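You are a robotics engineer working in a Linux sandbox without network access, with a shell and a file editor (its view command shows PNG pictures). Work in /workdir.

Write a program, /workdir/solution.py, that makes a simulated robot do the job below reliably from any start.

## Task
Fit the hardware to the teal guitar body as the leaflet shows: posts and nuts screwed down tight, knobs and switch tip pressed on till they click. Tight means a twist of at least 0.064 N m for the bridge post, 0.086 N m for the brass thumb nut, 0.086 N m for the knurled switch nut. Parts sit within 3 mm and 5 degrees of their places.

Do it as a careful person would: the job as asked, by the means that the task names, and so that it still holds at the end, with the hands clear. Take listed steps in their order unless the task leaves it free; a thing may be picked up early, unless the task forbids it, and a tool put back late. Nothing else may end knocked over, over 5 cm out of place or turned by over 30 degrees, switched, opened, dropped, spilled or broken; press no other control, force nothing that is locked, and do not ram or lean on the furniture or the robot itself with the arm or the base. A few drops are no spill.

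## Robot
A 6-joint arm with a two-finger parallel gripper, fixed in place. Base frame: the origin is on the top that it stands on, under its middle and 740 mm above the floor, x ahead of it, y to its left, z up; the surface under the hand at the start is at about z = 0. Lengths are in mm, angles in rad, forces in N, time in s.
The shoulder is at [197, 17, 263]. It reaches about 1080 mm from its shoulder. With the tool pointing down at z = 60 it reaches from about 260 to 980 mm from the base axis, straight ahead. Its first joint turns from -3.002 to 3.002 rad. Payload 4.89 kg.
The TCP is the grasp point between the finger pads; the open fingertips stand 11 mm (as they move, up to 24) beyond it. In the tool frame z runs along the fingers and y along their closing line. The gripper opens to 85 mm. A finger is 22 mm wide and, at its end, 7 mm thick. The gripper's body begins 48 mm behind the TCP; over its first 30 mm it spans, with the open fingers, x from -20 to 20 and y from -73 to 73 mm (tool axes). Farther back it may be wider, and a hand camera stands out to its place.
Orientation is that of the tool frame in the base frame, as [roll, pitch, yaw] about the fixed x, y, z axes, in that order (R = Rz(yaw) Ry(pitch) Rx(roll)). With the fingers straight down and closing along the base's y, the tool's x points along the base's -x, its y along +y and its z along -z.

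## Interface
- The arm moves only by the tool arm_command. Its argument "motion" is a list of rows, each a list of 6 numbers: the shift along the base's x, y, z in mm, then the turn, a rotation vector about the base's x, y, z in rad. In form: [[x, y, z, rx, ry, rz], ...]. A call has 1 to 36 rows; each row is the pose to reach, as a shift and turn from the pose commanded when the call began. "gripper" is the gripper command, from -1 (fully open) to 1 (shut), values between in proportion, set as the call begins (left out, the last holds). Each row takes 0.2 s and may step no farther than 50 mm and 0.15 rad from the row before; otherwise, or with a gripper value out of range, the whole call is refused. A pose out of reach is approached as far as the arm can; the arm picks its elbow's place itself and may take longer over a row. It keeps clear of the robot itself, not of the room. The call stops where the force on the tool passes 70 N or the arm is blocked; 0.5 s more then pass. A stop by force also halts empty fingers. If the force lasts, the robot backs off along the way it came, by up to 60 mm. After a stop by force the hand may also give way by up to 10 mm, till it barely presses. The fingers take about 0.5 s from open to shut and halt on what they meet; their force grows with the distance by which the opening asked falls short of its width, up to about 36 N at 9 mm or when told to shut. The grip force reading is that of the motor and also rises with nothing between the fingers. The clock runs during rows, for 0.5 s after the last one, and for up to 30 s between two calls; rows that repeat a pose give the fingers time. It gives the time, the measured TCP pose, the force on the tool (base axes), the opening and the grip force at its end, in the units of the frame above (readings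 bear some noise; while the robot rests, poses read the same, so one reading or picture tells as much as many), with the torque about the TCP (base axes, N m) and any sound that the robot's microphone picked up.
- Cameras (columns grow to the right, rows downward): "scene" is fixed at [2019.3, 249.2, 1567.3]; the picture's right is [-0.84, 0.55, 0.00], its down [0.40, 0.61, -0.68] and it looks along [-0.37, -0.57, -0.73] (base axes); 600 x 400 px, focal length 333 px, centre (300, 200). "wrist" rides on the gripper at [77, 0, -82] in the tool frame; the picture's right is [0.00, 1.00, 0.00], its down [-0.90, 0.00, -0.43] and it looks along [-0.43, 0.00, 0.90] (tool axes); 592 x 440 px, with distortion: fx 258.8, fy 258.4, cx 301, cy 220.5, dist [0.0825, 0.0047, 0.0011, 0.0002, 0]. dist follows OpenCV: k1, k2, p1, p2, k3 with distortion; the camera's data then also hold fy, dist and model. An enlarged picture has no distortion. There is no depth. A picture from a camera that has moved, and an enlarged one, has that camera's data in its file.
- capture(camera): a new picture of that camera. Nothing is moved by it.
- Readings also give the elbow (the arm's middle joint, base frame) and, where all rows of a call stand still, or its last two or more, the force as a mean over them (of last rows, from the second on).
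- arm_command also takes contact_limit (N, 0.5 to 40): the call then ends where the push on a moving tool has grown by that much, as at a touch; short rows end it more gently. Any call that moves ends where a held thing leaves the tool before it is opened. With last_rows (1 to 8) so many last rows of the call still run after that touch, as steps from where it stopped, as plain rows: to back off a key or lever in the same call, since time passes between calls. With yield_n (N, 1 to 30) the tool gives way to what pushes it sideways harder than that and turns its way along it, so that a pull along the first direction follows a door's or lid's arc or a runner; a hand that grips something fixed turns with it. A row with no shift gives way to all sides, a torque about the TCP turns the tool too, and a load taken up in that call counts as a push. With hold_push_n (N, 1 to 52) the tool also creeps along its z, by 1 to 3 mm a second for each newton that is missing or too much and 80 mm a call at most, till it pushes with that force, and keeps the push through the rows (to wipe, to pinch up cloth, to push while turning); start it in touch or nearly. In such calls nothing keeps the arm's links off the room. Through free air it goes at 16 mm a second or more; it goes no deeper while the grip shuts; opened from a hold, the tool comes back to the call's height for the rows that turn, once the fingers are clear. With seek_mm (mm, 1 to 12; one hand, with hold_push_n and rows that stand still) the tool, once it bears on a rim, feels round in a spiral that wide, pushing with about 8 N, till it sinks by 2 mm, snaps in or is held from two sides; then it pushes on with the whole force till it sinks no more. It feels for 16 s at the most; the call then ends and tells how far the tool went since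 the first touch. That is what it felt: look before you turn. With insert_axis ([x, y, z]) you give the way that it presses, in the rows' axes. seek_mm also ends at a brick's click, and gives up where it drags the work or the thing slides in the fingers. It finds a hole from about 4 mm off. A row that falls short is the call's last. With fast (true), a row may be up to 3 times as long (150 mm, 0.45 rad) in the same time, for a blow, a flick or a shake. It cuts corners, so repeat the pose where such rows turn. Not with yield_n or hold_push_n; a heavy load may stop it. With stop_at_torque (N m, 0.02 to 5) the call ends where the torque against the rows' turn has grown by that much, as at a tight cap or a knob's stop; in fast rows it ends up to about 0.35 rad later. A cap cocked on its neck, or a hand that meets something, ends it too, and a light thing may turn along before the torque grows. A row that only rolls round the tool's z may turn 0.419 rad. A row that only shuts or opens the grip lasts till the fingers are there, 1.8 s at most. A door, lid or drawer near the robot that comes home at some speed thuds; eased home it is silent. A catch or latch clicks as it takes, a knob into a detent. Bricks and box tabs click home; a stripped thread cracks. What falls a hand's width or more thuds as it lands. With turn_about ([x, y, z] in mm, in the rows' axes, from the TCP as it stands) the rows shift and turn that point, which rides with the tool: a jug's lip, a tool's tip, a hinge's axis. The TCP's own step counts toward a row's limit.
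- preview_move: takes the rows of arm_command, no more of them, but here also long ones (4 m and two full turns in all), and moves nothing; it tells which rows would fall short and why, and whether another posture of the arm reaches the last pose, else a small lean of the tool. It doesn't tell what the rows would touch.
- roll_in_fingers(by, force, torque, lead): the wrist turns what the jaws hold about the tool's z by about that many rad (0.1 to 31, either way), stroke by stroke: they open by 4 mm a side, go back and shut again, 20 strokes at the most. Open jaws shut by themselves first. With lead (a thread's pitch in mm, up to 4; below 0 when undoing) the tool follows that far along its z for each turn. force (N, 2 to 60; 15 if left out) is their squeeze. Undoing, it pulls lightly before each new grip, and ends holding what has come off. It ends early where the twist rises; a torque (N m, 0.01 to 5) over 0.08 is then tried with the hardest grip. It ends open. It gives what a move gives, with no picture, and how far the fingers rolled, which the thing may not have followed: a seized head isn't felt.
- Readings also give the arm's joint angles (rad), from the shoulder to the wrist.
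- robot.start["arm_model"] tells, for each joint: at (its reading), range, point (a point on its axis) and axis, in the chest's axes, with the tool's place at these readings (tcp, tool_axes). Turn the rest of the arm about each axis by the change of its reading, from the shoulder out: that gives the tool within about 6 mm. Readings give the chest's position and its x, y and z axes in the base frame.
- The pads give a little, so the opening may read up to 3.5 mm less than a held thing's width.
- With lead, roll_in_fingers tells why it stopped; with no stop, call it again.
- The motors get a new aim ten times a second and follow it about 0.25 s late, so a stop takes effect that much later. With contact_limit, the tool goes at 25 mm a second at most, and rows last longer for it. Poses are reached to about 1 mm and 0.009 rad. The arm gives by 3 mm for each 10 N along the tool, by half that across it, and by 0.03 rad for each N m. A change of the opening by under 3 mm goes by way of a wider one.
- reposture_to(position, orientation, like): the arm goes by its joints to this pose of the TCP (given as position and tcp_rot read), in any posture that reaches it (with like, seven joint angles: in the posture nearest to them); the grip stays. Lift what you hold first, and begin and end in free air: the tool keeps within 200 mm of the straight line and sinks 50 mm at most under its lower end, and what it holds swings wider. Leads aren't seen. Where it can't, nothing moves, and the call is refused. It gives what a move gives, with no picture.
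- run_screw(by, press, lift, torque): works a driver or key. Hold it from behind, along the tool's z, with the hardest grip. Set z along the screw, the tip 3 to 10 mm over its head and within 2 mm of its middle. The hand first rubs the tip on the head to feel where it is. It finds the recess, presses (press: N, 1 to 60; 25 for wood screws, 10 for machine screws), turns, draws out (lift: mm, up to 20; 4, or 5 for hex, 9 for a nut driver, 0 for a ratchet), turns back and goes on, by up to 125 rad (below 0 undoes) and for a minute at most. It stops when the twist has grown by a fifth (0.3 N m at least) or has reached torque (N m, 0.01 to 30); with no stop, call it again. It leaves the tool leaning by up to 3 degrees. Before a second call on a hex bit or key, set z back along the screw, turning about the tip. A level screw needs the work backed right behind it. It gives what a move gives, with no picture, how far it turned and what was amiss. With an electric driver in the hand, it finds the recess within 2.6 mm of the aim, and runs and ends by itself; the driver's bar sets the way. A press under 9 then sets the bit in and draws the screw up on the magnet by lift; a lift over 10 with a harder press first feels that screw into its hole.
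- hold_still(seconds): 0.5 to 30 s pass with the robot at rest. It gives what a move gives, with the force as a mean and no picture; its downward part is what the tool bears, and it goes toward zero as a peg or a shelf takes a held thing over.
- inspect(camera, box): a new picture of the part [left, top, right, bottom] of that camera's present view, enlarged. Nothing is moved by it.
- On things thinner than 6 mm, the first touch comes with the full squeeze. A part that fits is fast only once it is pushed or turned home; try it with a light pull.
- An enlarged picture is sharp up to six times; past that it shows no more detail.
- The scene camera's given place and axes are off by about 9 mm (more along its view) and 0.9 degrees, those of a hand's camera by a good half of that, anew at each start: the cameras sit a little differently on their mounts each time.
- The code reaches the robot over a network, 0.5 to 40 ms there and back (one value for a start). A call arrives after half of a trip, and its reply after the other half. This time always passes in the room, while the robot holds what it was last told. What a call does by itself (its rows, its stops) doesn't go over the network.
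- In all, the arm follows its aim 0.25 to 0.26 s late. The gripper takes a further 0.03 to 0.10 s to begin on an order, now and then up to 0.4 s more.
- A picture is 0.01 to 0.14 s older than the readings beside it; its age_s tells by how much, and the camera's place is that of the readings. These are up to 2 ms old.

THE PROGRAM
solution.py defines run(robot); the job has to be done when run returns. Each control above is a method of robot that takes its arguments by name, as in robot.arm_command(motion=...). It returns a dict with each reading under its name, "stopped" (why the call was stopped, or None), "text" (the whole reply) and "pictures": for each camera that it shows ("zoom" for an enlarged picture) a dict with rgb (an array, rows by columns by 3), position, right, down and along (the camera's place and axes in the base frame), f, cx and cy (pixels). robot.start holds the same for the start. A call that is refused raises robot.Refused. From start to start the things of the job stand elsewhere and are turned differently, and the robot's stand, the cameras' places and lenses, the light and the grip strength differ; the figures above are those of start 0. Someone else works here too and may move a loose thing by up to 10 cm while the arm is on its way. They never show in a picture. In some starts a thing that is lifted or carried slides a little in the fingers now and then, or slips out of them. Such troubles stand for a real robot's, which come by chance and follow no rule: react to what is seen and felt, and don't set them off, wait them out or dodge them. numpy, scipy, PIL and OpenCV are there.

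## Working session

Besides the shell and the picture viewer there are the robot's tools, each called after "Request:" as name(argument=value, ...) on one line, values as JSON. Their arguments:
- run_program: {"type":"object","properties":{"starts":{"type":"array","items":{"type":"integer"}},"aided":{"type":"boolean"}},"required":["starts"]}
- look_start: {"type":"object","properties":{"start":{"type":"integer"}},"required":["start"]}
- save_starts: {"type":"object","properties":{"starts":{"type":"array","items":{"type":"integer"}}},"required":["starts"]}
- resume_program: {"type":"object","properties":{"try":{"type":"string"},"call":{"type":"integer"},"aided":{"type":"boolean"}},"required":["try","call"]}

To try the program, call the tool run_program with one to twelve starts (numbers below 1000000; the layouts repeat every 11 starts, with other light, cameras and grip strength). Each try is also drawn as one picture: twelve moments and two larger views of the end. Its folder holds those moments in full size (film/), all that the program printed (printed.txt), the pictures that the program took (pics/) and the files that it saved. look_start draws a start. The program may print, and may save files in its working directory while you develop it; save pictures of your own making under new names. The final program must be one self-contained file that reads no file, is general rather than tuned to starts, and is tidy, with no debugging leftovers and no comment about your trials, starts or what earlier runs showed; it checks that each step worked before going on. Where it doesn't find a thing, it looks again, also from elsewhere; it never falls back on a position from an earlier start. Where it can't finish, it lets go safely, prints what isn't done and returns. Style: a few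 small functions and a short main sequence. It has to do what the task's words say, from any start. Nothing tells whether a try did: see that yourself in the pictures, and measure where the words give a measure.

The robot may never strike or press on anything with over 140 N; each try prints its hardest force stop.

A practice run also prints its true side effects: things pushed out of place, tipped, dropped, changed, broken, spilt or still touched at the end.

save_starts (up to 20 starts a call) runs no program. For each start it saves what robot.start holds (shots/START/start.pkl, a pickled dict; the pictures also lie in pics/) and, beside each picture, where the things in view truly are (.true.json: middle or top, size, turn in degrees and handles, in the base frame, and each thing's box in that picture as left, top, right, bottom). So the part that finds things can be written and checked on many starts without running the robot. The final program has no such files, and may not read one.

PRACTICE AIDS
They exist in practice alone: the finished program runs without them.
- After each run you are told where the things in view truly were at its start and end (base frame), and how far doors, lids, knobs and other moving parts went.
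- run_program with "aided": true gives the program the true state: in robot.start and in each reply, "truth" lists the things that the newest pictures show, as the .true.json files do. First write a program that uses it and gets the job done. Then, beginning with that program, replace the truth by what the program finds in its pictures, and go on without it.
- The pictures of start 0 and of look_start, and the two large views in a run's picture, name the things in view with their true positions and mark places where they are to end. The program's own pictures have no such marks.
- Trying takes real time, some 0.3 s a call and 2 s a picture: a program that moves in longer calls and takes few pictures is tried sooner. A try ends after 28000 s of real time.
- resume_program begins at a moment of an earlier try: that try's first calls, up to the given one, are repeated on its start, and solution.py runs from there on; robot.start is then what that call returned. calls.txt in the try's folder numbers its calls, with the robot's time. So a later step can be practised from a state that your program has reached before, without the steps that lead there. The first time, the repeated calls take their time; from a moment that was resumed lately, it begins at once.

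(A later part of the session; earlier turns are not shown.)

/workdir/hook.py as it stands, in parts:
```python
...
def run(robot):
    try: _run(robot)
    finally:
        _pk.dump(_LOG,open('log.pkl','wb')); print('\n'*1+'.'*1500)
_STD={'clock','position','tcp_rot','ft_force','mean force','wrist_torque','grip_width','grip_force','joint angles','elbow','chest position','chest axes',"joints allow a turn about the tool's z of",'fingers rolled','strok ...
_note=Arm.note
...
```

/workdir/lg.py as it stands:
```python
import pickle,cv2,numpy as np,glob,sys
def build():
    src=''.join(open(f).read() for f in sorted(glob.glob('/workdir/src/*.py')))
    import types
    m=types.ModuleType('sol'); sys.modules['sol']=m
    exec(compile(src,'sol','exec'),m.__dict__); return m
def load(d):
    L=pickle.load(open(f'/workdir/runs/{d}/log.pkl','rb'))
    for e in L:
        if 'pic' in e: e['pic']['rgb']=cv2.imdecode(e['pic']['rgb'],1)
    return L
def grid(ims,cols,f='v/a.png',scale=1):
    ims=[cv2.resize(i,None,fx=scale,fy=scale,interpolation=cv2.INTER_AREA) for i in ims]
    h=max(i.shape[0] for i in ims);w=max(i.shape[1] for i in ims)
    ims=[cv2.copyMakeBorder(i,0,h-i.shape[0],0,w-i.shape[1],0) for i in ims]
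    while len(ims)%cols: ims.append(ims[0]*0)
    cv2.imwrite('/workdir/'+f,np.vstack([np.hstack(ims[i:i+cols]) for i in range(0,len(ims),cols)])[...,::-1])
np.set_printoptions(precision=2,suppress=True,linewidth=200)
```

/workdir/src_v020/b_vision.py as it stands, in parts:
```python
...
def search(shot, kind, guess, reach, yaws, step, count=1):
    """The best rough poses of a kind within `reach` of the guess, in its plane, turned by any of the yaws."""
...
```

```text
truly, at the start (base frame, mm): black pickup middle [442.0, -141.0, 11.0], turned 88.0 degrees; wide pickup ring middle [340.0, -180.0, 3.0], turned 95.0 degrees; slim white pickup middle [427.0, -67.0, 11.0], turned 109.0 degrees; slim pickup ring middle [301.0, -93.0, 3.0], turned 88.0 degrees; silver pickup middle [430.0, 0.0, 11.0], turned 96.0 degrees; wide pickup ring middle [310.0, -24.0, 3.0], turned 99.0 degrees; tailpiece middle [425.0, -730.0, 6.0], turned 92.0 degrees
truly, at the end (base frame, mm): black pickup middle [310.0, -320.0, 43.0], turned 90.0 degrees; wide pickup ring middle [310.0, -431.0, 45.0], turned 90.0 degrees; slim white pickup middle [310.0, -375.0, 43.0], turned 90.0 degrees; slim pickup ring middle [310.0, -375.0, 45.0], turned 89.0 degrees; silver pickup middle [310.0, -430.0, 43.0], turned 90.0 degrees; wide pickup ring middle [318.0, -341.0, 56.0], turned 94.0 degrees; saddle bridge middle [310.0, -480.0, 56.0], turned 90.0 degrees; tailpiece middle [309.0, -526.0, 52.0], turned 90.0 degrees; jack cup middle [361.0, -594.0, 34.0], turned 57.0 degrees; switch disc middle [258.0, -300.0, 43.0], turned 16.0 degrees; bridge post middle [347.0, -480.0, 47.0], turned 78.0 degrees; brass thumb nut middle [269.0, -526.0, 63.0], turned 54.0 degrees; control knob middle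 [414.0, -566.0, 53.0], turned 75.0 degrees; control knob middle [428.0, -514.0, 53.0], turned 64.0 degrees; control knob middle [416.0, -462.0, 53.0], turned 67.0 degrees; control knob middle [326.0, -695.0, 8.0], turned -119.0 degrees
t 70 N
control knob (65, -82) 1963.3
   >> 1967.9 stops so far: 1, the hardest at 70 N
   >> 1972.8 stops so far: 1, the hardest at 70 N
   >> 1981.7 stops so far: 1, the hardest at 70 N
   >> 1983.2 stops so far: 1, the hardest at 70 N
   >> 1989.0 stops so far: 1, the hardest at 70 N
   >> 1997.1 stops so far: 1, the hardest at 70 N
   >> 1998.5 stops so far: 1, the hardest at 70 N
   >> 2004.2 stops so far: 1, the hardest at 70 N
survey [('post holder', [118.2, -752.9, 0.0], 1.8), ('switch parts holder', [195.7, -93.3, 0.0], 1.75), ('control knob', [425.1, -570.7, 0.0], 1.33)]
  missing ['brass thumb nut', 'switch disc', 'wide pickup ring']
  grip 0 40.0 yaw 180 tilt -0.0 [ 0.    0.   27.98] clear 177
   >> 2009.7 stops so far: 1, the hardest at 70 N
   >> 2014.8 stops so far: 1, the hardest at 70 N
  measure 239 [ 9.78 -3.96  0.  ] -0.0 0.15
TROUBLE it is not where it was expected
   >> 2016.5 stops so far: 1, the hardest at 70 N
   >> 2019.0 stops so far: 1, the hardest at 70 N

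............................................................................................................................................................................................................................................................................................................................................................................................................................................................................................................................................................................................................................................................................................................................................................................................................................................................................................................................................................................................................................................................................................................................................................................................................................................................................................................................................................................................................................................................................................................................................................

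start 116: the program ran to its end; ended at 1871 s after 807 calls; force stops 0; side effects: none; picture: runs/021_start116/film.png
truly, at the start (base frame, mm): black pickup middle [451.0, -165.0, 11.0], turned 103.0 degrees; wide pickup ring middle [315.0, -178.0, 4.0], turned 80.0 degrees; slim white pickup middle [433.0, -105.0, 11.0], turned 81.0 degrees; slim pickup ring middle [313.0, -102.0, 4.0], turned 113.0 degrees; silver pickup middle [410.0, -11.0, 11.0], turned 101.0 degrees; wide pickup ring middle [293.0, -22.0, 4.0], turned 92.0 degrees; saddle bridge middle [387.0, -684.0, 6.0], turned 99.0 degrees; tailpiece middle [403.0, -756.0, 6.0], turned 109.0 degrees; jack cup middle [367.0, -866.0, 13.0], turned 93.0 degrees; switch disc middle [174.0, -118.0, 21.0], turned 74.0 degrees; bridge post middle [233.0, -751.0, 19.0], turned 77.0 degrees; bridge post middle [243.0, -710.0, 19.0], turned 77.0 degrees; brass thumb nut middle [224.0, -792.0, 21.0], turned 77.0 degrees; brass thumb nut middle [214.0, -833.0, 21.0], turned 77.0 degrees; control knob middle [314.0, -689.0, 8.0], turned 87.0 degrees; control knob middle [317.0, -742.0, 8.0], turned 92.0 degrees
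truly, at the end (base frame, mm): black pickup middle [311.0, -317.0, 43.0], turned 90.0 degrees; wide pickup ring middle [310.0, -428.0, 46.0], turned 90.0 degrees; slim white pickup middle [311.0, -372.0, 43.0], turned 90.0 degrees; slim pickup ring middle [311.0, -372.0, 46.0], turned 90.0 degrees; silver pickup middle [311.0, -427.0, 43.0], turned 90.0 degrees; wide pickup ring middle [311.0, -317.0, 46.0], turned 90.0 degrees; saddle bridge middle [310.0, -478.0, 56.0], turned 90.0 degrees; tailpiece middle [310.0, -523.0, 52.0], turned 90.0 degrees; jack cup middle [362.0, -592.0, 35.0], turned 50.0 degrees; switch disc middle [232.0, -292.0, 43.0], turned -112.0 degrees; bridge post middle [347.0, -478.0, 47.0], turned 77.0 degrees; bridge post middle [273.0, -477.0, 47.0], turned 77.0 degrees; brass thumb nut middle [269.0, -523.0, 63.0], turned 58.0 degrees; brass thumb nut middle [351.0, -524.0, 63.0], turned 57.0 degrees; control knob middle [414.0, -564.0, 54.0], turned 76.0 degrees; control knob middle [429.0, -512.0, 54.0], turned 93.0 degrees
71] 0.23 [-1.57  3.11 10.16] [0.1, 0.08, 0.05] 24.2 
   pressed [-0.1   0.37 37.71] -0.17 [-1.64  4.61 13.34] [0.17, 0.05, 0.01] 24.2 
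   >> 1820.1 heard: pop
  measure 200 [-0.24  0.09  0.  ] 0.0 0.85
control knob (65, -82) 1822.1
  grip 4 4.2 yaw 105 tilt 0.2 [ 0.26 -0.98 29.69] clear 158
  measure 201 [-1.13  0.28  0.  ] -0.0 0.96
  measure 202 [-0.01 -0.02  0.  ] -0.0 0.86
  width 23.4 [0.06 0.09 0.12] [0.09 0.7  0.11]
  measure 203 [0.14 0.03 0.  ] 0.0 0.69
  in hand [  6.59   0.41 -29.07] [-0.05  0.21 -0.   -0.   -0.    0.  ] 0.92 23.4
  body 205 [ 0.77 -0.43] 0.09 0.59 [ 311.15 -477.35] 89.98
   above [ 0.16 -0.24 58.41] 0.11 [-0.19 -0.01 -0.43] [0.01, 0.03, -0.04] 23.4 
   sunk [ 0.29 -0.06 46.11] -0.27 [ 0.49 -0.58 -0.21] [0.0, 0.0, 0.03] 23.4 
   >> 1858.4 heard: snap
   pressed [ 0.6   0.24 44.71] -0.21 [-1.86 -0.03 12.71] [0.04, 0.08, -0.03] 23.4 
   pressed [ 1.04  0.26 38.01] 0.22 [-2.72  1.08 17.13] [0.01, -0.02, -0.03] 23.1 
  measure 207 [ 0.33 -0.11  0.  ] 0.0 0.89

............................................................................................................................................................................................................................................................................................................................................................................................................................................................................................................................................................................................................................................................................................................................................................................................................................................................................................................................................................................................................................................................................................................................................................................................................................................................................................................................................................................................................................................................................................................................................................

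start 117: the program ran to its end; ended at 1559 s after 717 calls; force stops 0; side effects: none; picture: runs/021_start117/film.png
truly, at the start (base frame, mm): black pickup middle [432.0, -172.0, 11.0], turned 93.0 degrees; wide pickup ring middle [304.0, -157.0, 4.0], turned 105.0 degrees; slim white pickup middle [421.0, -95.0, 11.0], turned 57.0 degrees; slim pickup ring middle [301.0, -89.0, 4.0], turned 85.0 degrees; silver pickup middle [446.0, 13.0, 11.0], turned 79.0 degrees; wide pickup ring middle [334.0, 6.0, 4.0], turned 104.0 degrees; saddle bridge middle [435.0, -683.0, 6.0], turned 89.0 degrees; tailpiece middle [393.0, -723.0, 6.0], turned 89.0 degrees; jack cup middle [443.0, -855.0, 13.0], turned 120.0 degrees; switch disc middle [182.0, -135.0, 21.0], turned 95.0 degrees; bridge post middle [202.0, -689.0, 19.0], turned 96.0 degrees; control knob middle [340.0, -667.0, 8.0], turned 106.0 degrees; control knob middle [296.0, -739.0, 8.0], turned 79.0 degrees; knurled switch nut middle [178.0, -87.0, 16.0], turned 95.0 degrees; teal guitar body middle [312.0, -429.0, 35.0], turned 90.0 degrees; leaflet middle [-4.0, -498.0, 133.0], turned 77.0 degrees
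truly, at the end (base frame, mm): black pickup middle [311.0, -317.0, 43.0], turned 89.0 degrees; wide pickup ring middle [309.0, -427.0, 46.0], turned 90.0 degrees; slim white pickup middle [311.0, -372.0, 43.0], turned 90.0 degrees; slim pickup ring middle [311.0, -373.0, 46.0], turned 89.0 degrees; silver pickup middle [310.0, -427.0, 43.0], turned 90.0 degrees; wide pickup ring middle [311.0, -317.0, 46.0], turned 89.0 degrees; saddle bridge middle [311.0, -478.0, 56.0], turned 90.0 degrees; tailpiece middle [309.0, -524.0, 52.0], turned 90.0 degrees; switch disc middle [231.0, -291.0, 43.0], turned 76.0 degrees; bridge post middle [347.0, -478.0, 47.0], turned 99.0 degrees; bridge post middle [273.0, -478.0, 47.0], turned 97.0 degrees; knurled switch nut middle [230.0, -292.0, 48.0], turned 85.0 degrees; switch tip middle [175.0, -45.0, 21.0], turned 95.0 degrees; teal guitar body middle [312.0, -427.0, 35.0], turned 90.0 degrees; switch parts holder middle [178.0, -93.0, 12.0], turned 95.0 degrees; leaflet middle [-4.0, -498.0, 133.0], turned 77.0 degrees
-478.36] 90.05
   above [ 0.23 -0.44 57.99] 0.12 [-0.01 -0.14  0.18] [-0.02, -0.01, 0.02] 23.8 
   sunk [ 0.28  0.54 46.4 ] 0.18 [ 0.34  0.39 -0.24] [0.0, 0.02, 0.0] 23.8 
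   >> 1500.5 heard: snap
   pressed [ 0.18  0.15 44.99] 0.24 [-0.25  2.83 15.23] [0.04, 0.02, 0.0] 23.2 stopped in row 12: the force on the tool
   pressed [-0.22  0.17 43.79] -0.16 [-2.43  5.51 18.49] [0.14, 0.06, 0.02] 23.2 
  measure 168 [0.15 0.   0.  ] 0.0 0.7
control knob (65, -82) 1507.6
  grip 0 40.0 yaw 180 tilt -0.0 [ 0.    0.   27.98] clear 23
  measure 169 [-9.4   3.97  0.  ] -0.0 0.05
TROUBLE it is not where it was expected
control knob (65, -82) 1517.2
survey [('post holder', [208.8, -751.4, 0.0], 1.88), ('switch parts holder', [178.4, -92.8, 0.0], 1.63), ('switch tip', [174.4, -45.2, 12.0], 1.59), ('control knob', [234.3, -315.6, 0.0], 1.4)]
  missing []
  grip 0 40.0 yaw 180 tilt -0.0 [ 0.    0.   27.98] clear 23
  measure 176 [-10.28   3.44   0.  ] -0.0 0.07
TROUBLE it is not where it was expected

............................................................................................................................................................................................................................................................................................................................................................................................................................................................................................................................................................................................................................................................................................................................................................................................................................................................................................................................................................................................................................................................................................................................................................................................................................................................................................................................................................................................................................................................................................................................................................

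start 118: the program ran to its end; ended at 1582 s after 758 calls; force stops 0; side effects: none; picture: runs/021_start118/film.png
truly, at the start (base frame, mm): black pickup middle [227.0, 377.0, 11.0], turned -164.0 degrees; wide pickup ring middle [198.0, 267.0, 4.0], turned 172.0 degrees; slim white pickup middle [124.0, 388.0, 11.0], turned -154.0 degrees; silver pickup middle [42.0, 387.0, 11.0], turned -148.0 degrees; wide pickup ring middle [65.0, 268.0, 4.0], turned -142.0 degrees; saddle bridge middle [724.0, 394.0, 6.0], turned -173.0 degrees; tailpiece middle [790.0, 364.0, 6.0], turned 164.0 degrees; jack cup middle [889.0, 387.0, 13.0], turned 179.0 degrees; bridge post middle [793.0, 118.0, 19.0], turned 165.0 degrees; bridge post middle [752.0, 129.0, 19.0], turned 165.0 degrees; brass thumb nut middle [833.0, 107.0, 21.0], turned 165.0 degrees; brass thumb nut middle [874.0, 95.0, 21.0], turned 165.0 degrees; control knob middle [720.0, 285.0, 8.0], turned 170.0 degrees; control knob middle [726.0, 218.0, 8.0], turned -178.0 degrees; control knob middle [798.0, 248.0, 8.0], turned 166.0 degrees; control knob middle [904.0, 297.0, 8.0], turned -154.0 degrees
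truly, at the end (base frame, mm): black pickup middle [369.0, 259.0, 43.0], turned 180.0 degrees; wide pickup ring middle [369.0, 259.0, 46.0], turned 180.0 degrees; slim white pickup middle [424.0, 259.0, 43.0], turned 179.0 degrees; slim pickup ring middle [423.0, 259.0, 46.0], turned 179.0 degrees; silver pickup middle [479.0, 260.0, 43.0], turned 180.0 degrees; wide pickup ring middle [480.0, 261.0, 46.0], turned 180.0 degrees; saddle bridge middle [530.0, 259.0, 56.0], turned 180.0 degrees; tailpiece middle [575.0, 260.0, 52.0], turned 179.0 degrees; jack cup middle [643.0, 310.0, 35.0], turned -16.0 degrees; bridge post middle [529.0, 296.0, 47.0], turned 165.0 degrees; brass thumb nut middle [575.0, 300.0, 63.0], turned 148.0 degrees; control knob middle [465.0, 342.0, 54.0], turned 128.0 degrees; control knob middle [563.0, 377.0, 54.0], turned -178.0 degrees; control knob middle [512.0, 365.0, 53.0], turned 165.0 degrees; control knob middle [616.0, 363.0, 53.0], turned -165.0 degrees; teal guitar body middle [479.0, 261.0, 35.0], turned 180.0 degrees
.  ] -0.0 0.88
control knob (65, -82) 1508.8
survey [('control knob', [720.0, 285.7, 0.0], 1.92), ('post holder', [813.4, 112.1, 0.0], 1.86), ('switch parts holder', [151.5, 168.1, 0.0], 1.82)]
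  missing []
  grip 0 0.8 yaw -45 tilt -0.0 [ 0.    0.   27.98] clear 183
  measure 172 [ 0.19 -0.6   0.  ] -0.0 0.91
  measure 173 [-0.07 -0.28  0.  ] -0.0 0.8
  width 23.9 [ 0.12  0.23 -0.04] [ 0.71  0.01 -0.38]
  measure 174 [0.13 0.55 0.  ] 0.0 0.81
  in hand [ -0.42   0.05 -27.6 ] [ 0.02  0.02  0.    0.    0.   -0.  ] 0.83 23.9
  body 176 [0.33 0.14] 0.22 0.59 [529.42 259.49] 179.97
   above [-0.29  0.03 58.37] -0.13 [-0.1  -0.09  0.03] [-0.04, 0.01, 0.01] 23.9 
   sunk [ 0.03  0.52 46.47] 0.15 [-1.47 -2.58  0.65] [-0.05, 0.07, 0.0] 23.9 
   >> 1573.8 heard: snap
   pressed [ 0.03  0.36 44.17] 0.04 [-3.69 -5.62 12.38] [-0.14, 0.09, -0.03] 23.9 
   pressed [-1.18  0.13 38.38] 0.04 [-4.7  -2.67 15.93] [-0.05, 0.1, -0.05] 23.5 
   >> 1579.4 heard: pop
  measure 178 [0.54 0.59 0.  ] 0.0 0.61

............................................................................................................................................................................................................................................................................................................................................................................................................................................................................................................................................................................................................................................................................................................................................................................................................................................................................................................................................................................................................................................................................................................................................................................................................................................................................................................................................................................................................................................................................................................................................................

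start 119: the program ran to its end; ended at 1587 s after 716 calls; force stops 0; side effects: none; picture: runs/021_start119/film.png
truly, at the start (base frame, mm): black pickup middle [418.0, -177.0, 11.0], turned 80.0 degrees; wide pickup ring middle [310.0, -162.0, 4.0], turned 90.0 degrees; slim white pickup middle [455.0, -79.0, 11.0], turned 75.0 degrees; slim pickup ring middle [343.0, -100.0, 4.0], turned 87.0 degrees; silver pickup middle [411.0, -20.0, 11.0], turned 97.0 degrees; wide pickup ring middle [310.0, -18.0, 4.0], turned 90.0 degrees; saddle bridge middle [443.0, -684.0, 6.0], turned 79.0 degrees; tailpiece middle [424.0, -734.0, 6.0], turned 92.0 degrees; jack cup middle [401.0, -798.0, 13.0], turned 108.0 degrees; switch disc middle [215.0, -107.0, 21.0], turned 108.0 degrees; teal guitar body middle [312.0, -429.0, 35.0], turned 90.0 degrees; switch parts holder middle [201.0, -67.0, 12.0], turned 108.0 degrees
truly, at the end (base frame, mm): black pickup middle [310.0, -317.0, 43.0], turned 90.0 degrees; wide pickup ring middle [311.0, -427.0, 46.0], turned 90.0 degrees; slim white pickup middle [310.0, -372.0, 43.0], turned 90.0 degrees; slim pickup ring middle [310.0, -372.0, 46.0], turned 90.0 degrees; silver pickup middle [310.0, -427.0, 43.0], turned 90.0 degrees; wide pickup ring middle [310.0, -317.0, 46.0], turned 90.0 degrees; saddle bridge middle [310.0, -477.0, 56.0], turned 90.0 degrees; tailpiece middle [310.0, -524.0, 52.0], turned 90.0 degrees; jack cup middle [363.0, -592.0, 35.0], turned 105.0 degrees; switch disc middle [230.0, -291.0, 43.0], turned 124.0 degrees; bridge post middle [347.0, -477.0, 47.0], turned 83.0 degrees; brass thumb nut middle [351.0, -523.0, 63.0], turned 64.0 degrees; control knob middle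 [392.0, -412.0, 53.0], turned 68.0 degrees; control knob middle [414.0, -563.0, 53.0], turned 78.0 degrees; control knob middle [416.0, -459.0, 53.0], turned 118.0 degrees; control knob middle [428.0, -511.0, 53.0], turned 84.0 degrees
0 yaw 180 tilt -0.0 [ 0.    0.   27.98] clear 124
  measure 178 [-0.19 -0.22  0.  ] -0.0 0.86
  measure 179 [ 0.01 -0.13  0.  ] -0.0 0.8
  width 23.6 [0.03 0.12 0.17] [ 0.03 -0.44 -0.48]
  measure 180 [-0.08  0.9   0.  ] 0.0 0.61
  in hand [  0.01   0.62 -27.5 ] [ 0.36 -0.1  -0.    0.   -0.   -0.  ] 0.83 23.6
  SLID [-0.54 -0.08  1.15  0.   -0.   -0.  ] 0.87
  SLID [-0.51 -0.03  1.44 -0.   -0.02 -0.  ] 0.93
  SLID best [-0.37  0.    1.28 -0.   -0.02 -0.  ] 0.96
  body 182 [ 0.62 -0.02] 0.02 0.59 [ 310.53 -477.62] 90.21
   above [-0.01  0.15 58.27] -0.09 [ 0.04  0.17 -0.15] [-0.01, 0.01, -0.04] 23.6 
   >> 1576.2 heard: snap
   sunk [-0.31  0.8  46.37] -0.16 [-0.56  0.47  1.39] [-0.06, 0.07, -0.04] 23.6 stopped in row 12: the force on the tool
   pressed [-0.38  0.87 46.27] -0.22 [-2.53  1.07 15.58] [-0.17, 0.0, -0.03] 23.6 stopped in row 12: the force on the tool
   pressed [-0.39  0.84 45.98] -0.21 [-0.99  2.54 22.22] [0.04, 0.06, 0.0] 23.6 
  measure 184 [0.19 0.47 0.  ] -0.0 0.71

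............................................................................................................................................................................................................................................................................................................................................................................................................................................................................................................................................................................................................................................................................................................................................................................................................................................................................................................................................................................................................................................................................................................................................................................................................................................................................................................................................................................................................................................................................................................................................................

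start 120: the program ran to its end; ended at 1605 s after 773 calls; force stops 0; side effects: none; picture: runs/021_start120/film.png
truly, at the start (base frame, mm): black pickup middle [446.0, -185.0, 11.0], turned 82.0 degrees; wide pickup ring middle [301.0, -181.0, 4.0], turned 96.0 degrees; slim white pickup middle [454.0, -67.0, 11.0], turned 104.0 degrees; silver pickup middle [447.0, 8.0, 11.0], turned 76.0 degrees; wide pickup ring middle [309.0, 9.0, 4.0], turned 90.0 degrees; saddle bridge middle [408.0, -665.0, 6.0], turned 89.0 degrees; tailpiece middle [390.0, -740.0, 6.0], turned 88.0 degrees; teal guitar body middle [312.0, -429.0, 35.0], turned 90.0 degrees
truly, at the end (base frame, mm): black pickup middle [310.0, -318.0, 43.0], turned 90.0 degrees; wide pickup ring middle [310.0, -318.0, 46.0], turned 90.0 degrees; slim white pickup middle [311.0, -374.0, 43.0], turned 90.0 degrees; slim pickup ring middle [311.0, -374.0, 46.0], turned 90.0 degrees; silver pickup middle [311.0, -429.0, 43.0], turned 91.0 degrees; wide pickup ring middle [311.0, -429.0, 46.0], turned 91.0 degrees; saddle bridge middle [311.0, -479.0, 56.0], turned 90.0 degrees; tailpiece middle [311.0, -524.0, 52.0], turned 90.0 degrees; jack cup middle [363.0, -592.0, 35.0], turned 64.0 degrees; bridge post middle [347.0, -478.0, 47.0], turned 84.0 degrees; brass thumb nut middle [352.0, -524.0, 63.0], turned 66.0 degrees; control knob middle [429.0, -512.0, 53.0], turned 134.0 degrees; control knob middle [392.0, -413.0, 53.0], turned 91.0 degrees; control knob middle [416.0, -460.0, 53.0], turned 95.0 degrees; control knob middle [415.0, -564.0, 53.0], turned 87.0 degrees; teal guitar body middle [312.0, -428.0, 35.0], turned 90.0 degrees
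.9 ] [0.08, -0.01, -0.06] 24.4 
   pressed [-0.06  0.18 41.97] -0.27 [-2.32  3.52 23.96] [0.07, 0.04, -0.05] 24.4 
  measure 184 [ 0.31 -0.2   0.  ] -0.0 0.87
control knob (65, -82) 1567.8
  grip 0 0.0 yaw 180 tilt -0.0 [ 0.    0.   27.98] clear 188
  measure 185 [ 0.25 -0.46  0.  ] -0.0 0.85
  measure 186 [-0.33 -0.26  0.  ] -0.0 0.66
  width 23.9 [-0.18  0.02 -0.01] [ 0.06 -0.06  0.52]
  measure 187 [0.16 0.91 0.  ] -0.0 0.71
  in hand [  0.17   0.89 -28.5 ] [ 0.01 -0.02  0.    0.   -0.    0.  ] 0.75 23.9
  body 189 [ 0.53 -0.4 ] 0.08 0.54 [ 311.28 -480.18] 90.92
   above [-0.22  0.24 58.57] 0.12 [ 0.23  0.27 -0.04] [-0.03, -0.01, 0.03] 23.9 
   sunk [ 0.34  0.7  47.37] -0.4 [ 0.37  0.51 -0.4 ] [0.01, -0.03, -0.01] 23.9 
   >> 1597.5 heard: snap
   pressed [ 0.1   0.32 44.77] -0.4 [ 0.   0.  -0.6] [0.05, 0.01, 0.03] 23.9 stopped in row 7: the force on the tool 
   pressed [ 0.08  0.45 44.67] 0.11 [-5.59  5.57 21.08] [0.11, 0.15, 0.04] 23.9 
  measure 191 [0.19 0.31 0.  ] -0.0 0.87

.........................................................................................................................................................................................................................................................................................................................................................................................................................................................................................................................................................................................................................................................................................................................................................................................................................................................................................................................................................................................................................................................................................................................................................................................................................................................................................................................................................................................................................................................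...................................................................................................
```

```bash
cd /workdir && sed -i "s/'.'\*1500/'.'*3000/; s/'fingers rolled','strokes','stopped'}/'fingers rolled','strokes','stopped','stops so far'}/" hook.py && cat > tb.py <<'E'
import sys,glob,re
for d in sorted(glob.glob(f'/workdir/runs/{sys.argv[1]}_*')):
    print('==',d.split('/')[-1]); part=None; shown=None
    for l in open(d+'/printed.txt'):
        l=l.rstrip()
        if re.match(r'[a-z ]+ \(.*\) [\d.]+$',l): part=l; continue
        if 'stops so far' in l or 'heard: snap' in l or 'heard: pop' in l: continue
        if re.search(r'TROUBLE|STUCK|>>|Trace|Error|felt|relocate|Not done|LOST',l):
            if part!=shown: print(' *',part); shown=part
            print('    ',l.strip()[:int(sys.argv[2]) if len(sys.argv)>2 else 130])
E
python tb.py 021
```

```text
== 021_start110
 * bridge post (0, -37) 261.7
     >> 276.6 stopped in row 7: the held thing left the tool; the commanded pose is now the measured one
     TROUBLE while holding: a move ended early (stopped in row 7: the held thing left the tool; the commanded pose is now the measured 
     TROUBLE a move ended early (stopped in row 7: the held thing left the tool; the commanded pose is now the measured one)
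 * jack cup (-114, -52) 847.2
     >> 869.1 stopped in row 8: the held thing left the tool; the commanded pose is now the measured one
     TROUBLE while holding: a move ended early (stopped in row 8: the held thing left the tool; the commanded pose is now the measured 
     TROUBLE a move ended early (stopped in row 8: the held thing left the tool; the commanded pose is now the measured one)
 * jack cup (-114, -52) 873.8
     TROUBLE it was not found
 * silver pickup (50, 0) 1376.0
     STUCK
     >> 1412.4 the tool went since the first touch: [-0.6, 1.6, 0.5]
     >> 1412.4 stopped in row 4: it sank and bears again, or is held from two sides; the commanded pose is now the measured one
     felt [ 0.19 -0.44 32.55] -0.09 [-0.94 -0.08  5.18] [-0.01, 0.01, 0.0] 38.0 stopped in row 4: it sank and bears agai
== 021_start111
 * brass thumb nut (-46, -41) 652.4
     >> 663.1 the forearm leant on something, up to 21 N
     TROUBLE the fingers met something on their way down
     >> 664.7 the forearm leant on something, up to 21 N
     >> 668.0 the forearm leant on something, up to 20 N
 * brass thumb nut (-46, -41) 668.0
     >> 736.2 the forearm leant on something, up to 20 N
     TROUBLE the fingers met something on their way down
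     >> 737.8 the forearm leant on something, up to 20 N
     >> 741.1 the forearm leant on something, up to 20 N
 * switch nut (186, 80) 895.4
     TROUBLE it did not get tight
 * switch nut (186, 80) 1079.0
     TROUBLE it was not found
 * wide pickup ring (50, 0) 1408.2
     TROUBLE there is no way to grip it
== 021_start112
 * switch disc (186, 80) 834.9
     TROUBLE there is no way to grip it
 * switch disc (186, 80) 839.9
     TROUBLE there is no way to grip it
 * slim pickup ring (105, 0) 1271.2
     TROUBLE there is no way to grip it
 * wide pickup ring (160, 0) 1340.4
     TROUBLE it is not where it was expected
 * wide pickup ring (160, 0) 1413.0
     TROUBLE it is not where it was expected
 * switch tip (186, 80) 1480.9
     STUCK
     >> 1552.6 the tool went since the first touch: [3.9, -0.6, -16.0]
     >> 1552.6 stopped in row 4: it sank and bears again, or is held from two sides; the commanded pose is now the measured one
     felt [ 4.61 -1.87 56.18] 0.06 [0.63 0.36 5.76] [0.04, 0.04, 0.0] 9.0 stopped in row 4: it sank and bears agai
     TROUBLE it is not home
 * switch tip (186, 80) 1566.1
     TROUBLE it was not found
== 021_start113
 * saddle bridge (0, 0) 785.7
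     TROUBLE it is not where it was expected
 * saddle bridge (0, 0) 822.5
     TROUBLE it was not found
 * switch nut (186, 80) 1090.1
     TROUBLE it is not home
 * switch nut (186, 80) 1286.3
     TROUBLE it is not where it was expected
 * switch tip (186, 80) 1627.6
     TROUBLE there is no way to grip it
 * switch tip (186, 80) 1632.5
     TROUBLE there is no way to grip it
== 021_start114
 * bridge post (0, 37) 55.1
     TROUBLE the fingers met something on their way down
 * bridge post (0, 37) 154.5
     TROUBLE it is not where it was expected
 * bridge post (0, -37) 226.4
     TROUBLE it is not where it was expected
 * bridge post (0, -37) 293.3
     TROUBLE it is not where it was expected
 * brass thumb nut (-46, -41) 661.1
     TROUBLE it is not where it was expected
 * brass thumb nut (-46, -41) 709.2
     TROUBLE it was not found
 * saddle bridge (0, 0) 1004.3
     TROUBLE it is not home
 * saddle bridge (0, 0) 1048.1
     TROUBLE it is not where it was expected
 * silver pickup (50, 0) 1525.7
     TROUBLE it is not where it was expected
 * slim white pickup (105, 0) 1627.0
     STUCK
     >> 1660.8 the tool went since the first touch: [0.3, 1.6, 0.2]
     >> 1660.8 stopped in row 4: it sank and bears again, or is held from two sides; the commanded pose is now the measured one
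     felt [-1.06  0.37 32.14] 1.37 [0.19 0.08 5.65] [0.01, -0.01, -0.02] 18.1 stopped in row 4: it sank and bears agai
 * switch tip (186, 80) 1811.3
     TROUBLE there is no way to grip it
 * switch tip (186, 80) 1816.8
     >> 1851.5 out of reach, approached as far as the arm can: row 9 (row 9: the arm would meet the robot's body; short by 14.0 mm and 
     TROUBLE a move ended early (out of reach)
 * control knob (18, -106) 1968.9
     STUCK
     >> 2002.2 the tool went since the first touch: [-2.7, -0.6, -11.0]
     >> 2002.2 stopped in row 4: it sank and bears again, or is held from two sides; the commanded pose is now the measured one
     felt [ 0.48  0.15 44.94] -0.23 [-0.06  0.14  6.85] [-0.02, 0.01, 0.02] 23.1 stopped in row 4: it sank and bears agai
== 021_start115
 * brass thumb nut (-46, -41) 654.7
     TROUBLE it is not where it was expected
 * brass thumb nut (-46, -41) 705.0
     TROUBLE it was not found
 * switch disc (186, 80) 1027.7
     >> 1049.2 stopped in row 2: the force on the tool passed its limit at 70 N (the readings are from after the stop); the commanded p
     TROUBLE while holding: a move ended early (stopped in row 2: the force on the tool passed its limit at 70 N (the readings are from
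     TROUBLE a move ended early (stopped in row 2: the force on the tool passed its limit at 70 N (the readings are from after the stop
 * switch disc (186, 80) 1054.5
     TROUBLE it is not where it was expected
 * wide pickup ring (160, 0) 1570.8
     >> 1588.4 stopped in row 7: the held thing left the tool; the commanded pose is now the measured one
     TROUBLE while holding: a move ended early (stopped in row 7: the held thing left the tool; the commanded pose is now the measured 
     TROUBLE a move ended early (stopped in row 7: the held thing left the tool; the commanded pose is now the measured one)
 * wide pickup ring (160, 0) 1594.7
     >> 1650.0 stopped in row 4: the held thing left the tool; the commanded pose is now the measured one
     TROUBLE while holding: a move ended early (stopped in row 4: the held thing left the tool; the commanded pose is now the measured 
     TROUBLE a move ended early (stopped in row 4: the held thing left the tool; the commanded pose is now the measured one)
 * control knob (18, -106) 1811.9
     >> 1830.1 heard: thud
     >> 1830.1 stopped in row 12: the held thing left the tool; the commanded pose is now the measured one
     TROUBLE while holding: a move ended early (stopped in row 12: the held thing left the tool; the commanded pose is now the measured
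     TROUBLE a move ended early (stopped in row 12: the held thing left the tool; the commanded pose is now the measured one)
 * control knob (65, -82) 1908.0
     TROUBLE it is not where it was expected
 * control knob (65, -82) 1963.3
     TROUBLE it is not where it was expected
== 021_start116
 * bridge post (0, 37) 56.5
     >> 142.2 stopped in row 6: the held thing left the tool; the commanded pose is now the measured one
     TROUBLE while holding: a move ended early (stopped in row 6: the held thing left the tool; the commanded pose is now the measured 
     TROUBLE a move ended early (stopped in row 6: the held thing left the tool; the commanded pose is now the measured one)
 * jack cup (-114, -52) 842.7
     >> 853.5 out of reach, approached as far as the arm can: row 1 (row 1: joint 6 at its end (1 is at the shoulder); short by 3.0 mm 
     TROUBLE a move ended early (out of reach)
 * saddle bridge (0, 0) 1024.4
     >> 1098.8 stopped in row 7: the held thing left the tool; the commanded pose is now the measured one
     TROUBLE while holding: a move ended early (stopped in row 7: the held thing left the tool; the commanded pose is now the measured 
     TROUBLE a move ended early (stopped in row 7: the held thing left the tool; the commanded pose is now the measured one)
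 * saddle bridge (0, 0) 1104.9
     STUCK
     >> 1195.5 the tool went since the first touch: [1.7, 0.0, -12.2]
     >> 1195.5 stopped in row 4: it sank and bears again, or is held from two sides; the commanded pose is now the measured one
     felt [-2.33 -0.44 51.05] -0.01 [0.06 0.62 6.09] [-0.02, 0.0, -0.03] 12.7 stopped in row 4: it sank and bears agai
 * wide pickup ring (160, 0) 1580.5
     TROUBLE there is no way to grip it
 * control knob (-86, -104) 1684.8
     relocate [ 310.47 -477.25    0.19] 89.83678027005696 0.6522457415967263
== 021_start117
 * black pickup (160, 0) 1110.3
     >> 1129.1 stopped in row 7: the held thing left the tool; the commanded pose is now the measured one
     TROUBLE while holding: a move ended early (stopped in row 7: the held thing left the tool; the commanded pose is now the measured 
     TROUBLE a move ended early (stopped in row 7: the held thing left the tool; the commanded pose is now the measured one)
 * switch tip (186, 80) 1315.2
     TROUBLE there is no way to grip it
 * switch tip (186, 80) 1319.5
     TROUBLE it is not where it was expected
 * control knob (65, -82) 1507.6
     TROUBLE it is not where it was expected
 * control knob (65, -82) 1517.2
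     TROUBLE it is not where it was expected
== 021_start118
 * wide pickup ring (50, 0) 1153.5
     TROUBLE there is no way to grip it
 * slim pickup ring (105, 0) 1225.9
     STUCK
     >> 1264.5 the tool went since the first touch: [-0.4, -2.9, -7.4]
     >> 1264.5 stopped in row 4: it sank and bears again, or is held from two sides; the commanded pose is now the measured one
     felt [-0.43  0.73 40.61] -0.7 [-0.33 -0.47  7.22] [0.02, 0.01, 0.0] 26.4 stopped in row 4: it sank and bears agai
 * switch tip (186, 80) 1298.8
     TROUBLE it is not where it was expected
== 021_start119
 * switch disc (186, 80) 810.1
     relocate [ 310.19 -478.24   -0.27] 90.22186424057891 0.8400657925435118
     relocate [ 310.3  -478.24   -0.27] 90.1998052170052 0.8492303373415055
 * silver pickup (50, 0) 1067.3
     TROUBLE it is not where it was expected
 * wide pickup ring (50, 0) 1238.5
     TROUBLE there is no way to grip it
 * control knob (-86, -104) 1409.5
     relocate [ 310.41 -477.52   -0.27] 90.19044193272035 0.6015266647683358
== 021_start120
 * bridge post (0, 37) 55.3
     STUCK
     >> 158.6 the tool went since the first touch: [-0.4, -2.5, -7.0]
     >> 158.6 stopped in row 4: it sank and bears again, or is held from two sides; the commanded pose is now the measured one
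     felt [ 0.06  0.64 36.77] 0.13 [-0.35  1.31  7.42] [0.0, 0.0, 0.0] 17.6 stopped in row 4: it sank and bears agai
 * switch nut (186, 80) 852.6
     TROUBLE it is not where it was expected
 * switch nut (186, 80) 912.5
     TROUBLE it is not where it was expected
 * wide pickup ring (50, 0) 1131.9
     TROUBLE there is no way to grip it
 * switch tip (186, 80) 1272.5
     TROUBLE it was not found
 * switch tip (186, 80) 1373.3
     TROUBLE there is no way to grip it
```

```bash
cd /workdir && cat > sec.py <<'E'
import sys,re
# sec.py run t0 t1
t0,t1=float(sys.argv[2]),float(sys.argv[3]); on=False
for l in open(f'/workdir/runs/{sys.argv[1]}/printed.txt'):
    m=re.match(r'[a-z ]+ \(.*\) ([\d.]+)$',l.rstrip())
    if m: on=t0-1<=float(m[1])<=t1+1
    if on and 'stops so far' not in l and not l.startswith('...') and not (l.startswith('survey') and len(sys.argv)<5): print(l.rstrip()[:150 if not l.startswith('survey') else 900])
E
cat > vt.py <<'E'
from lg import *
# vt.py cols scale run:i,j,k run:i-j ...
ims=[]
for a in sys.argv[3:]:
    r,ix=a.split(':'); L=load(r); idx=[]
    for p in ix.split(','):
        idx+=list(range(int(p.split('-')[0]),int(p.split('-')[-1])+1))
    for i in idx:
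        e=L[i]; im=e['pic']['rgb'].copy(); cv2.putText(im,f"{r[-3:]} {i} {e['tag'][:18]} {e['clock']:.0f}",(5,25),0,0.8,(255,255,0),2); ims.append(im)
grid(ims,int(sys.argv[1]),scale=float(sys.argv[2]))
E
python sec.py 021_start111 440 1079
```

```text
brass thumb nut (-46, 41) 458.3
  grip 0 5.1 yaw -15 tilt 0.4 [ 2.43 -0.65 28.63] clear 3
  measure 43 [ 0.24 -0.22  0.  ] -0.0 0.63
  measure 44 [-0.11  0.18  0.  ] -0.0 0.75
  width 16.0 [0.12 0.02 0.06] [0.1  0.47 0.47]
  measure 45 [-0.24  0.74  0.  ] 0.0 0.8
  in hand [  8.9    0.22 -27.84] [-0.03  0.    0.   -0.    0.    0.  ] 0.8 16.0
  body 47 [ 0.19 -0.25] -0.02 0.97 [ 310.   -479.45] 90.06
   above [ 0.38 -0.08 66.64] -0.03 [ 0.14  0.11 -0.19] [0.0, 0.02, -0.03] 16.0
   sunk [ 0.08 -0.08 64.04] -0.03 [ 0.2  0.9 -1. ] [-0.01, 0.02, -0.01] 16.0 stopped in row 3: the force on the tool
  measure 48 [0.45 0.31 0.  ] -0.0 0.71
  measure 49 [0.26 0.28 0.  ] -0.0 0.93
  width 16.0 [-0.17 -0.01  0.33] [-0.1  -0.1   0.58]
  measure 50 [0.35 0.3  0.  ] 0.0 0.94
  rolled 19.722 [ 0.09  0.25 60.48] None
  rolled 18.012 [ 0.29 -0.25 56.68] the twist at the wrist rose to the torque asked for
  measure 52 [-0.29 -0.27  0.  ] -0.0 0.75
brass thumb nut (-46, -41) 652.4
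  grip 0 3.2 yaw -45 tilt 0.2 [-0.68  0.68 27.97] clear 0
  measure 53 [ 0.05 -0.56  0.  ] -0.0 0.99
   >> 663.1 the forearm leant on something, up to 21 N
TROUBLE the fingers met something on their way down
   >> 664.7 the forearm leant on something, up to 21 N
   >> 668.0 the forearm leant on something, up to 20 N
brass thumb nut (-46, -41) 668.0
  missing []
  grip 0 3.2 yaw -45 tilt 0.2 [-0.68  0.68 27.97] clear 0
  measure 60 [ 0.29 -0.19  0.  ] -0.0 0.98
   >> 736.2 the forearm leant on something, up to 20 N
TROUBLE the fingers met something on their way down
   >> 737.8 the forearm leant on something, up to 20 N
   >> 741.1 the forearm leant on something, up to 20 N
jack cup (-114, -52) 741.1
  missing []
  grip 0 0.0 yaw 180 tilt -0.0 [ 0.    0.   39.16] clear 166
  measure 67 [-0.1 -0.3  0. ] -0.0 0.87
  measure 68 [ 0.27 -0.14  0.  ] -0.0 0.96
  width 28.6 [ 0.1  -0.02  0.23] [-0.21  0.4   0.74]
  measure 69 [-0.27 -0.1   0.  ] -0.0 0.93
  in hand [ -0.21   0.32 -39.9 ] [-0.04 -0.01  0.    0.   -0.    0.  ] 0.93 28.6
  body 71 [-0.16  0.62] -0.18 0.87 [ 309.74 -479.45] 89.88
   above [ 0.27  0.08 43.85] 0.01 [ 0.23 -0.12 -0.14] [0.03, 0.02, 0.04] 28.6
   sunk [-0.33 -0.03 27.95] 0.01 [ 0.51  0.14 -0.23] [0.0, -0.01, 0.02] 28.6
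  measure 73 [-0.03 -0.19  0.  ] -0.0 0.91
saddle bridge (0, 0) 832.4
  grip 0 0.4 yaw -159 tilt -0.0 [ 0.   0.  26.3] clear 145
  measure 74 [-0.05  0.03  0.  ] -0.08 0.82
  measure 75 [ 0.11 -0.26  0.  ] 0.04 0.82
  width 12.7 [-0.13 -0.31 -0.02] [ 0.07 -0.42  0.  ]
  measure 76 [-0.41  0.69  0.  ] -0.11 0.74
  in hand [ -0.5    0.31 -26.3 ] [ 0.24 -0.04  0.   -0.   -0.   -0.  ] 0.74 12.7
  body 78 [-0.19 -0.08] 0.08 0.92 [ 309.81 -479.64] 89.96
   above [ 0.04  0.09 63.04] 0.03 [ 0.32  0.16 -0.34] [0.01, 0.0, 0.01] 12.7
   sunk [-0.14  0.45 50.35] -0.08 [-1.19  0.55  6.84] [0.06, 0.06, -0.02] 12.7
  measure 80 [0.26 0.37 0.  ] 0.09 0.62
switch disc (186, 80) 862.0
  grip 9 7.2 yaw 0 tilt 0.6 [ 6.29  0.   19.46] clear 171
  measure 81 [-0.1   0.21  0.  ] -0.0 0.86
  measure 82 [ 0.2  -0.11  0.  ] -0.0 0.74
  width 32.7 [ 0.02 -0.2   0.28] [ 0.54 -0.22  0.54]
  measure 83 [0.1  0.04 0.  ] 0.0 0.77
  in hand [  5.82   0.3  -20.28] [ 0.    0.02  0.   -0.    0.    0.  ] 0.87 32.7
  body 85 [ 0.44 -0.19] -0.04 0.65 [ 309.87 -479.26] 89.92
   above [ 0.15 -0.41 53.65] -0.25 [-0.11  0.05 -0.07] [0.01, -0.02, -0.01] 32.7
   sunk [ 0.25 -0.01 51.35] -0.25 [-0.25  0.19  0.17] [0.01, 0.0, -0.03] 32.7
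  measure 87 [-0.15  0.03  0.  ] 0.0 0.91
switch nut (186, 80) 895.4
  grip 6 7.5 yaw -15 tilt 0.6 [ 6.53 -1.75 26.85] clear 187
  measure 88 [0.31 0.14 0.  ] -0.0 0.66
  measure 89 [0.02 0.06 0.  ] -0.0 0.89
  width 19.2 [-0.09  0.02 -0.03] [ 0.41 -0.18 -0.15]
  measure 90 [-0.01  0.27  0.  ] -0.0 0.66
  in hand [  9.12   0.27 -26.11] [ 0.01  0.01  0.    0.    0.   -0.  ] 0.97 19.2
  body 92 [-0.17  0.31] 0.16 0.91 [ 310.06 -479.21] 90.08
   above [ 0.09 -0.1  53.94] 0.13 [-0.01  0.07 -0.2 ] [0.01, 0.01, -0.02] 19.2
   sunk [ 0.39  0.13 50.54] 0.03 [ 0.6 -0.3  0.6] [0.02, 0.01, 0.02] 19.2 stopped in row 5: the force on the tool
  measure 93 [0.16 0.34 0.  ] -0.0 0.75
  measure 94 [ 0.24 -0.07  0.  ] -0.0 0.84
  width 19.1 [0.37 2.47 0.75] [ 0.35  0.26 -0.61]
  measure 95 [ 0.31 -0.04  0.  ] -0.0 0.89
  rolled 19.722 [ 0.22 -1.09 46.89] None
  rolled 9.425 [ 1.42 -0.69 44.29] the force on the tool passed its limit at 70 N (the readings are from after the stop); the commanded pose is now th
  rolled 1.047 [ 2.62 -2.29 43.99] the force on the tool passed its limit at 70 N (the readings are from after the stop); the commanded pose is now th
  rolled 1.92 [ 4.72 -2.   46.69] the force on the tool passed its limit at 70 N (the readings are from after the stop); the commanded pose is now the
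  rolled 0.0 [ 4.12 -2.3  45.39] the force on the tool passed its limit at 70 N (the readings are from after the stop); the commanded pose is now the 
  rolled 0.0 [ 4.62 -2.   43.99] the force on the tool passed its limit at 70 N (the readings are from after the stop); the commanded pose is now the 
TROUBLE it did not get tight
switch nut (186, 80) 1079.0
  missing ['switch nut']
TROUBLE it was not found
```

```bash
cd /workdir && for s in 110 111 112 113 114 115 116 117 118 119 120; do echo $s; awk '/^switch nut/{on=1} /^silver/{on=0} on' runs/021_start$s/printed.txt | grep -E "sunk|width|rolled|TROUBLE|measure" | tail -n +5 | grep -v "stops so" | cut -c1-90 | grep -E "sunk|width|rolled|TROUBLE" | head -8; done; grep -h "70 N" runs/021_start114/printed.txt | grep -v "stops so" | cut -c1-200
```

```text
110
   sunk [ 0.08  0.1  50.98] 0.07 [2.26 0.15 9.58] [0.0, 0.01, 0.0] 20.2 stopped in row 7: 
  width 19.8 [-0.01 -1.73  0.49] [-0.01 -0.02  0.89]
  rolled 19.722 [ 0.93  0.02 46.89] None
  rolled 17.68 [ 1.03 -0.38 43.99] the twist at the wrist rose to the torque asked for
111
   sunk [ 0.39  0.13 50.54] 0.03 [ 0.6 -0.3  0.6] [0.02, 0.01, 0.02] 19.2 stopped in row 5
  width 19.1 [0.37 2.47 0.75] [ 0.35  0.26 -0.61]
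  rolled 19.722 [ 0.22 -1.09 46.89] None
  rolled 9.425 [ 1.42 -0.69 44.29] the force on the tool passed its limit at 70 N (the rea
  rolled 1.047 [ 2.62 -2.29 43.99] the force on the tool passed its limit at 70 N (the rea
  rolled 1.92 [ 4.72 -2.   46.69] the force on the tool passed its limit at 70 N (the read
  rolled 0.0 [ 4.12 -2.3  45.39] the force on the tool passed its limit at 70 N (the readi
  rolled 0.0 [ 4.62 -2.   43.99] the force on the tool passed its limit at 70 N (the readi
112
   sunk [ 0.83  0.11 50.36] 0.05 [0.6 1.  0. ] [0.07, -0.02, -0.04] 20.2 stopped in row 4:
  width 19.1 [-0.28  1.02  0.43] [0.24 0.41 0.21]
  rolled 20.001 [-0.36 -0.63 46.31] None
  rolled 17.872 [ 0.74 -1.33 42.31] the twist at the wrist rose to the torque asked for
113
   sunk [-0.49  0.33 50.65] 0.31 [-1.2  0.8 -0.5] [0.01, 0.01, -0.02] 19.1 stopped in row 
  width 18.6 [0.12 1.32 0.88] [-0.32  0.32 -0.23]
  rolled 19.897 [ 0.5  -0.37 46.37] None
  rolled 11.711 [ 2.79 -0.9  43.87] the force on the tool passed its limit at 70 N (the re
  rolled 5.341 [ 2.99 -1.2  43.87] the twist at the wrist rose to the torque asked for
TROUBLE it is not home
TROUBLE it is not where it was expected
114
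   sunk [ 1.15 -0.05 50.35] 0.15 [-0.1 -0.1 -0.4] [-0.04, 0.01, -0.02] 19.7 stopped in row
  width 20.3 [-0.26  0.26  0.21] [-0.21 -0.27  0.07]
  rolled 20.001 [-0.48 -0.34 45.47] None
  rolled 15.708 [ 1.32 -0.83 43.67] the force on the tool passed its limit at 70 N (the re
  rolled 1.518 [ 0.92 -0.83 43.87] the twist at the wrist rose to the torque asked for
115
   sunk [-0.2   0.08 50.55] -0.0 [-0.1  2.1 -0.4] [0.0, -0.01, 0.0] 20.1 stopped in row 5:
  width 19.7 [0.09 0.24 0.92] [0.32 0.29 0.68]
  rolled 20.001 [-0.23 -0.2  47.08] None
  rolled 17.541 [ 0.27 -0.1  43.08] the twist at the wrist rose to the torque asked for
116
   sunk [-0.19  0.75 49.8 ] 0.09 [-0.8  0.8  0.7] [-0.01, 0.0, -0.03] 19.4 stopped in row 
  width 19.9 [-0.14  0.68  0.9 ] [-0.46  0.11 -0.35]
  rolled 20.001 [ 0.46  0.09 46.05] None
  rolled 18.5 [ 1.35 -0.61 44.05] the twist at the wrist rose to the torque asked for
117
   sunk [-0.02  0.14 50.41] -0.37 [ 0.1  0.4 -0.2] [0.04, 0.03, -0.02] 19.9 stopped in row
  width 19.8 [0.18 1.49 0.63] [ 0.04  0.26 -0.47]
  rolled 19.722 [-0.23  0.1  46.33] None
  rolled 18.012 [ 0.58  0.49 43.73] the twist at the wrist rose to the torque asked for
118
   sunk [-0.16  0.23 50.58] -0.13 [ 0.5 -0.2  0.6] [-0.02, 0.03, -0.02] 19.2 stopped in ro
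  width 19.3 [-1.17 -0.05  0.71] [-0.16 -0.13  0.22]
  rolled 19.722 [ 0.22  0.3  47.22] None
  rolled 18.5 [ 0.22  0.7  44.32] the twist at the wrist rose to the torque asked for
119
   sunk [ 0.21  0.08 50.27] -0.05 [0.1 0.9 0.5] [0.02, 0.0, -0.02] 18.8 stopped in row 5: 
  width 18.7 [0.12 1.92 0.87] [-0.07  0.    0.01]
  rolled 19.722 [ 0.17  0.92 47.61] None
  rolled 17.994 [-0.44  0.43 44.01] the twist at the wrist rose to the torque asked for
120
  rolled 15.708 [ 1.32 -0.83 43.67] the force on the tool passed its limit at 70 N (the readings are from after the stop); the commanded pose is now the measured one
```

```bash
cd /workdir && python vt.py 4 0.55 021_start111:93-97 021_start113:104-110
```

```text
(no output)
```

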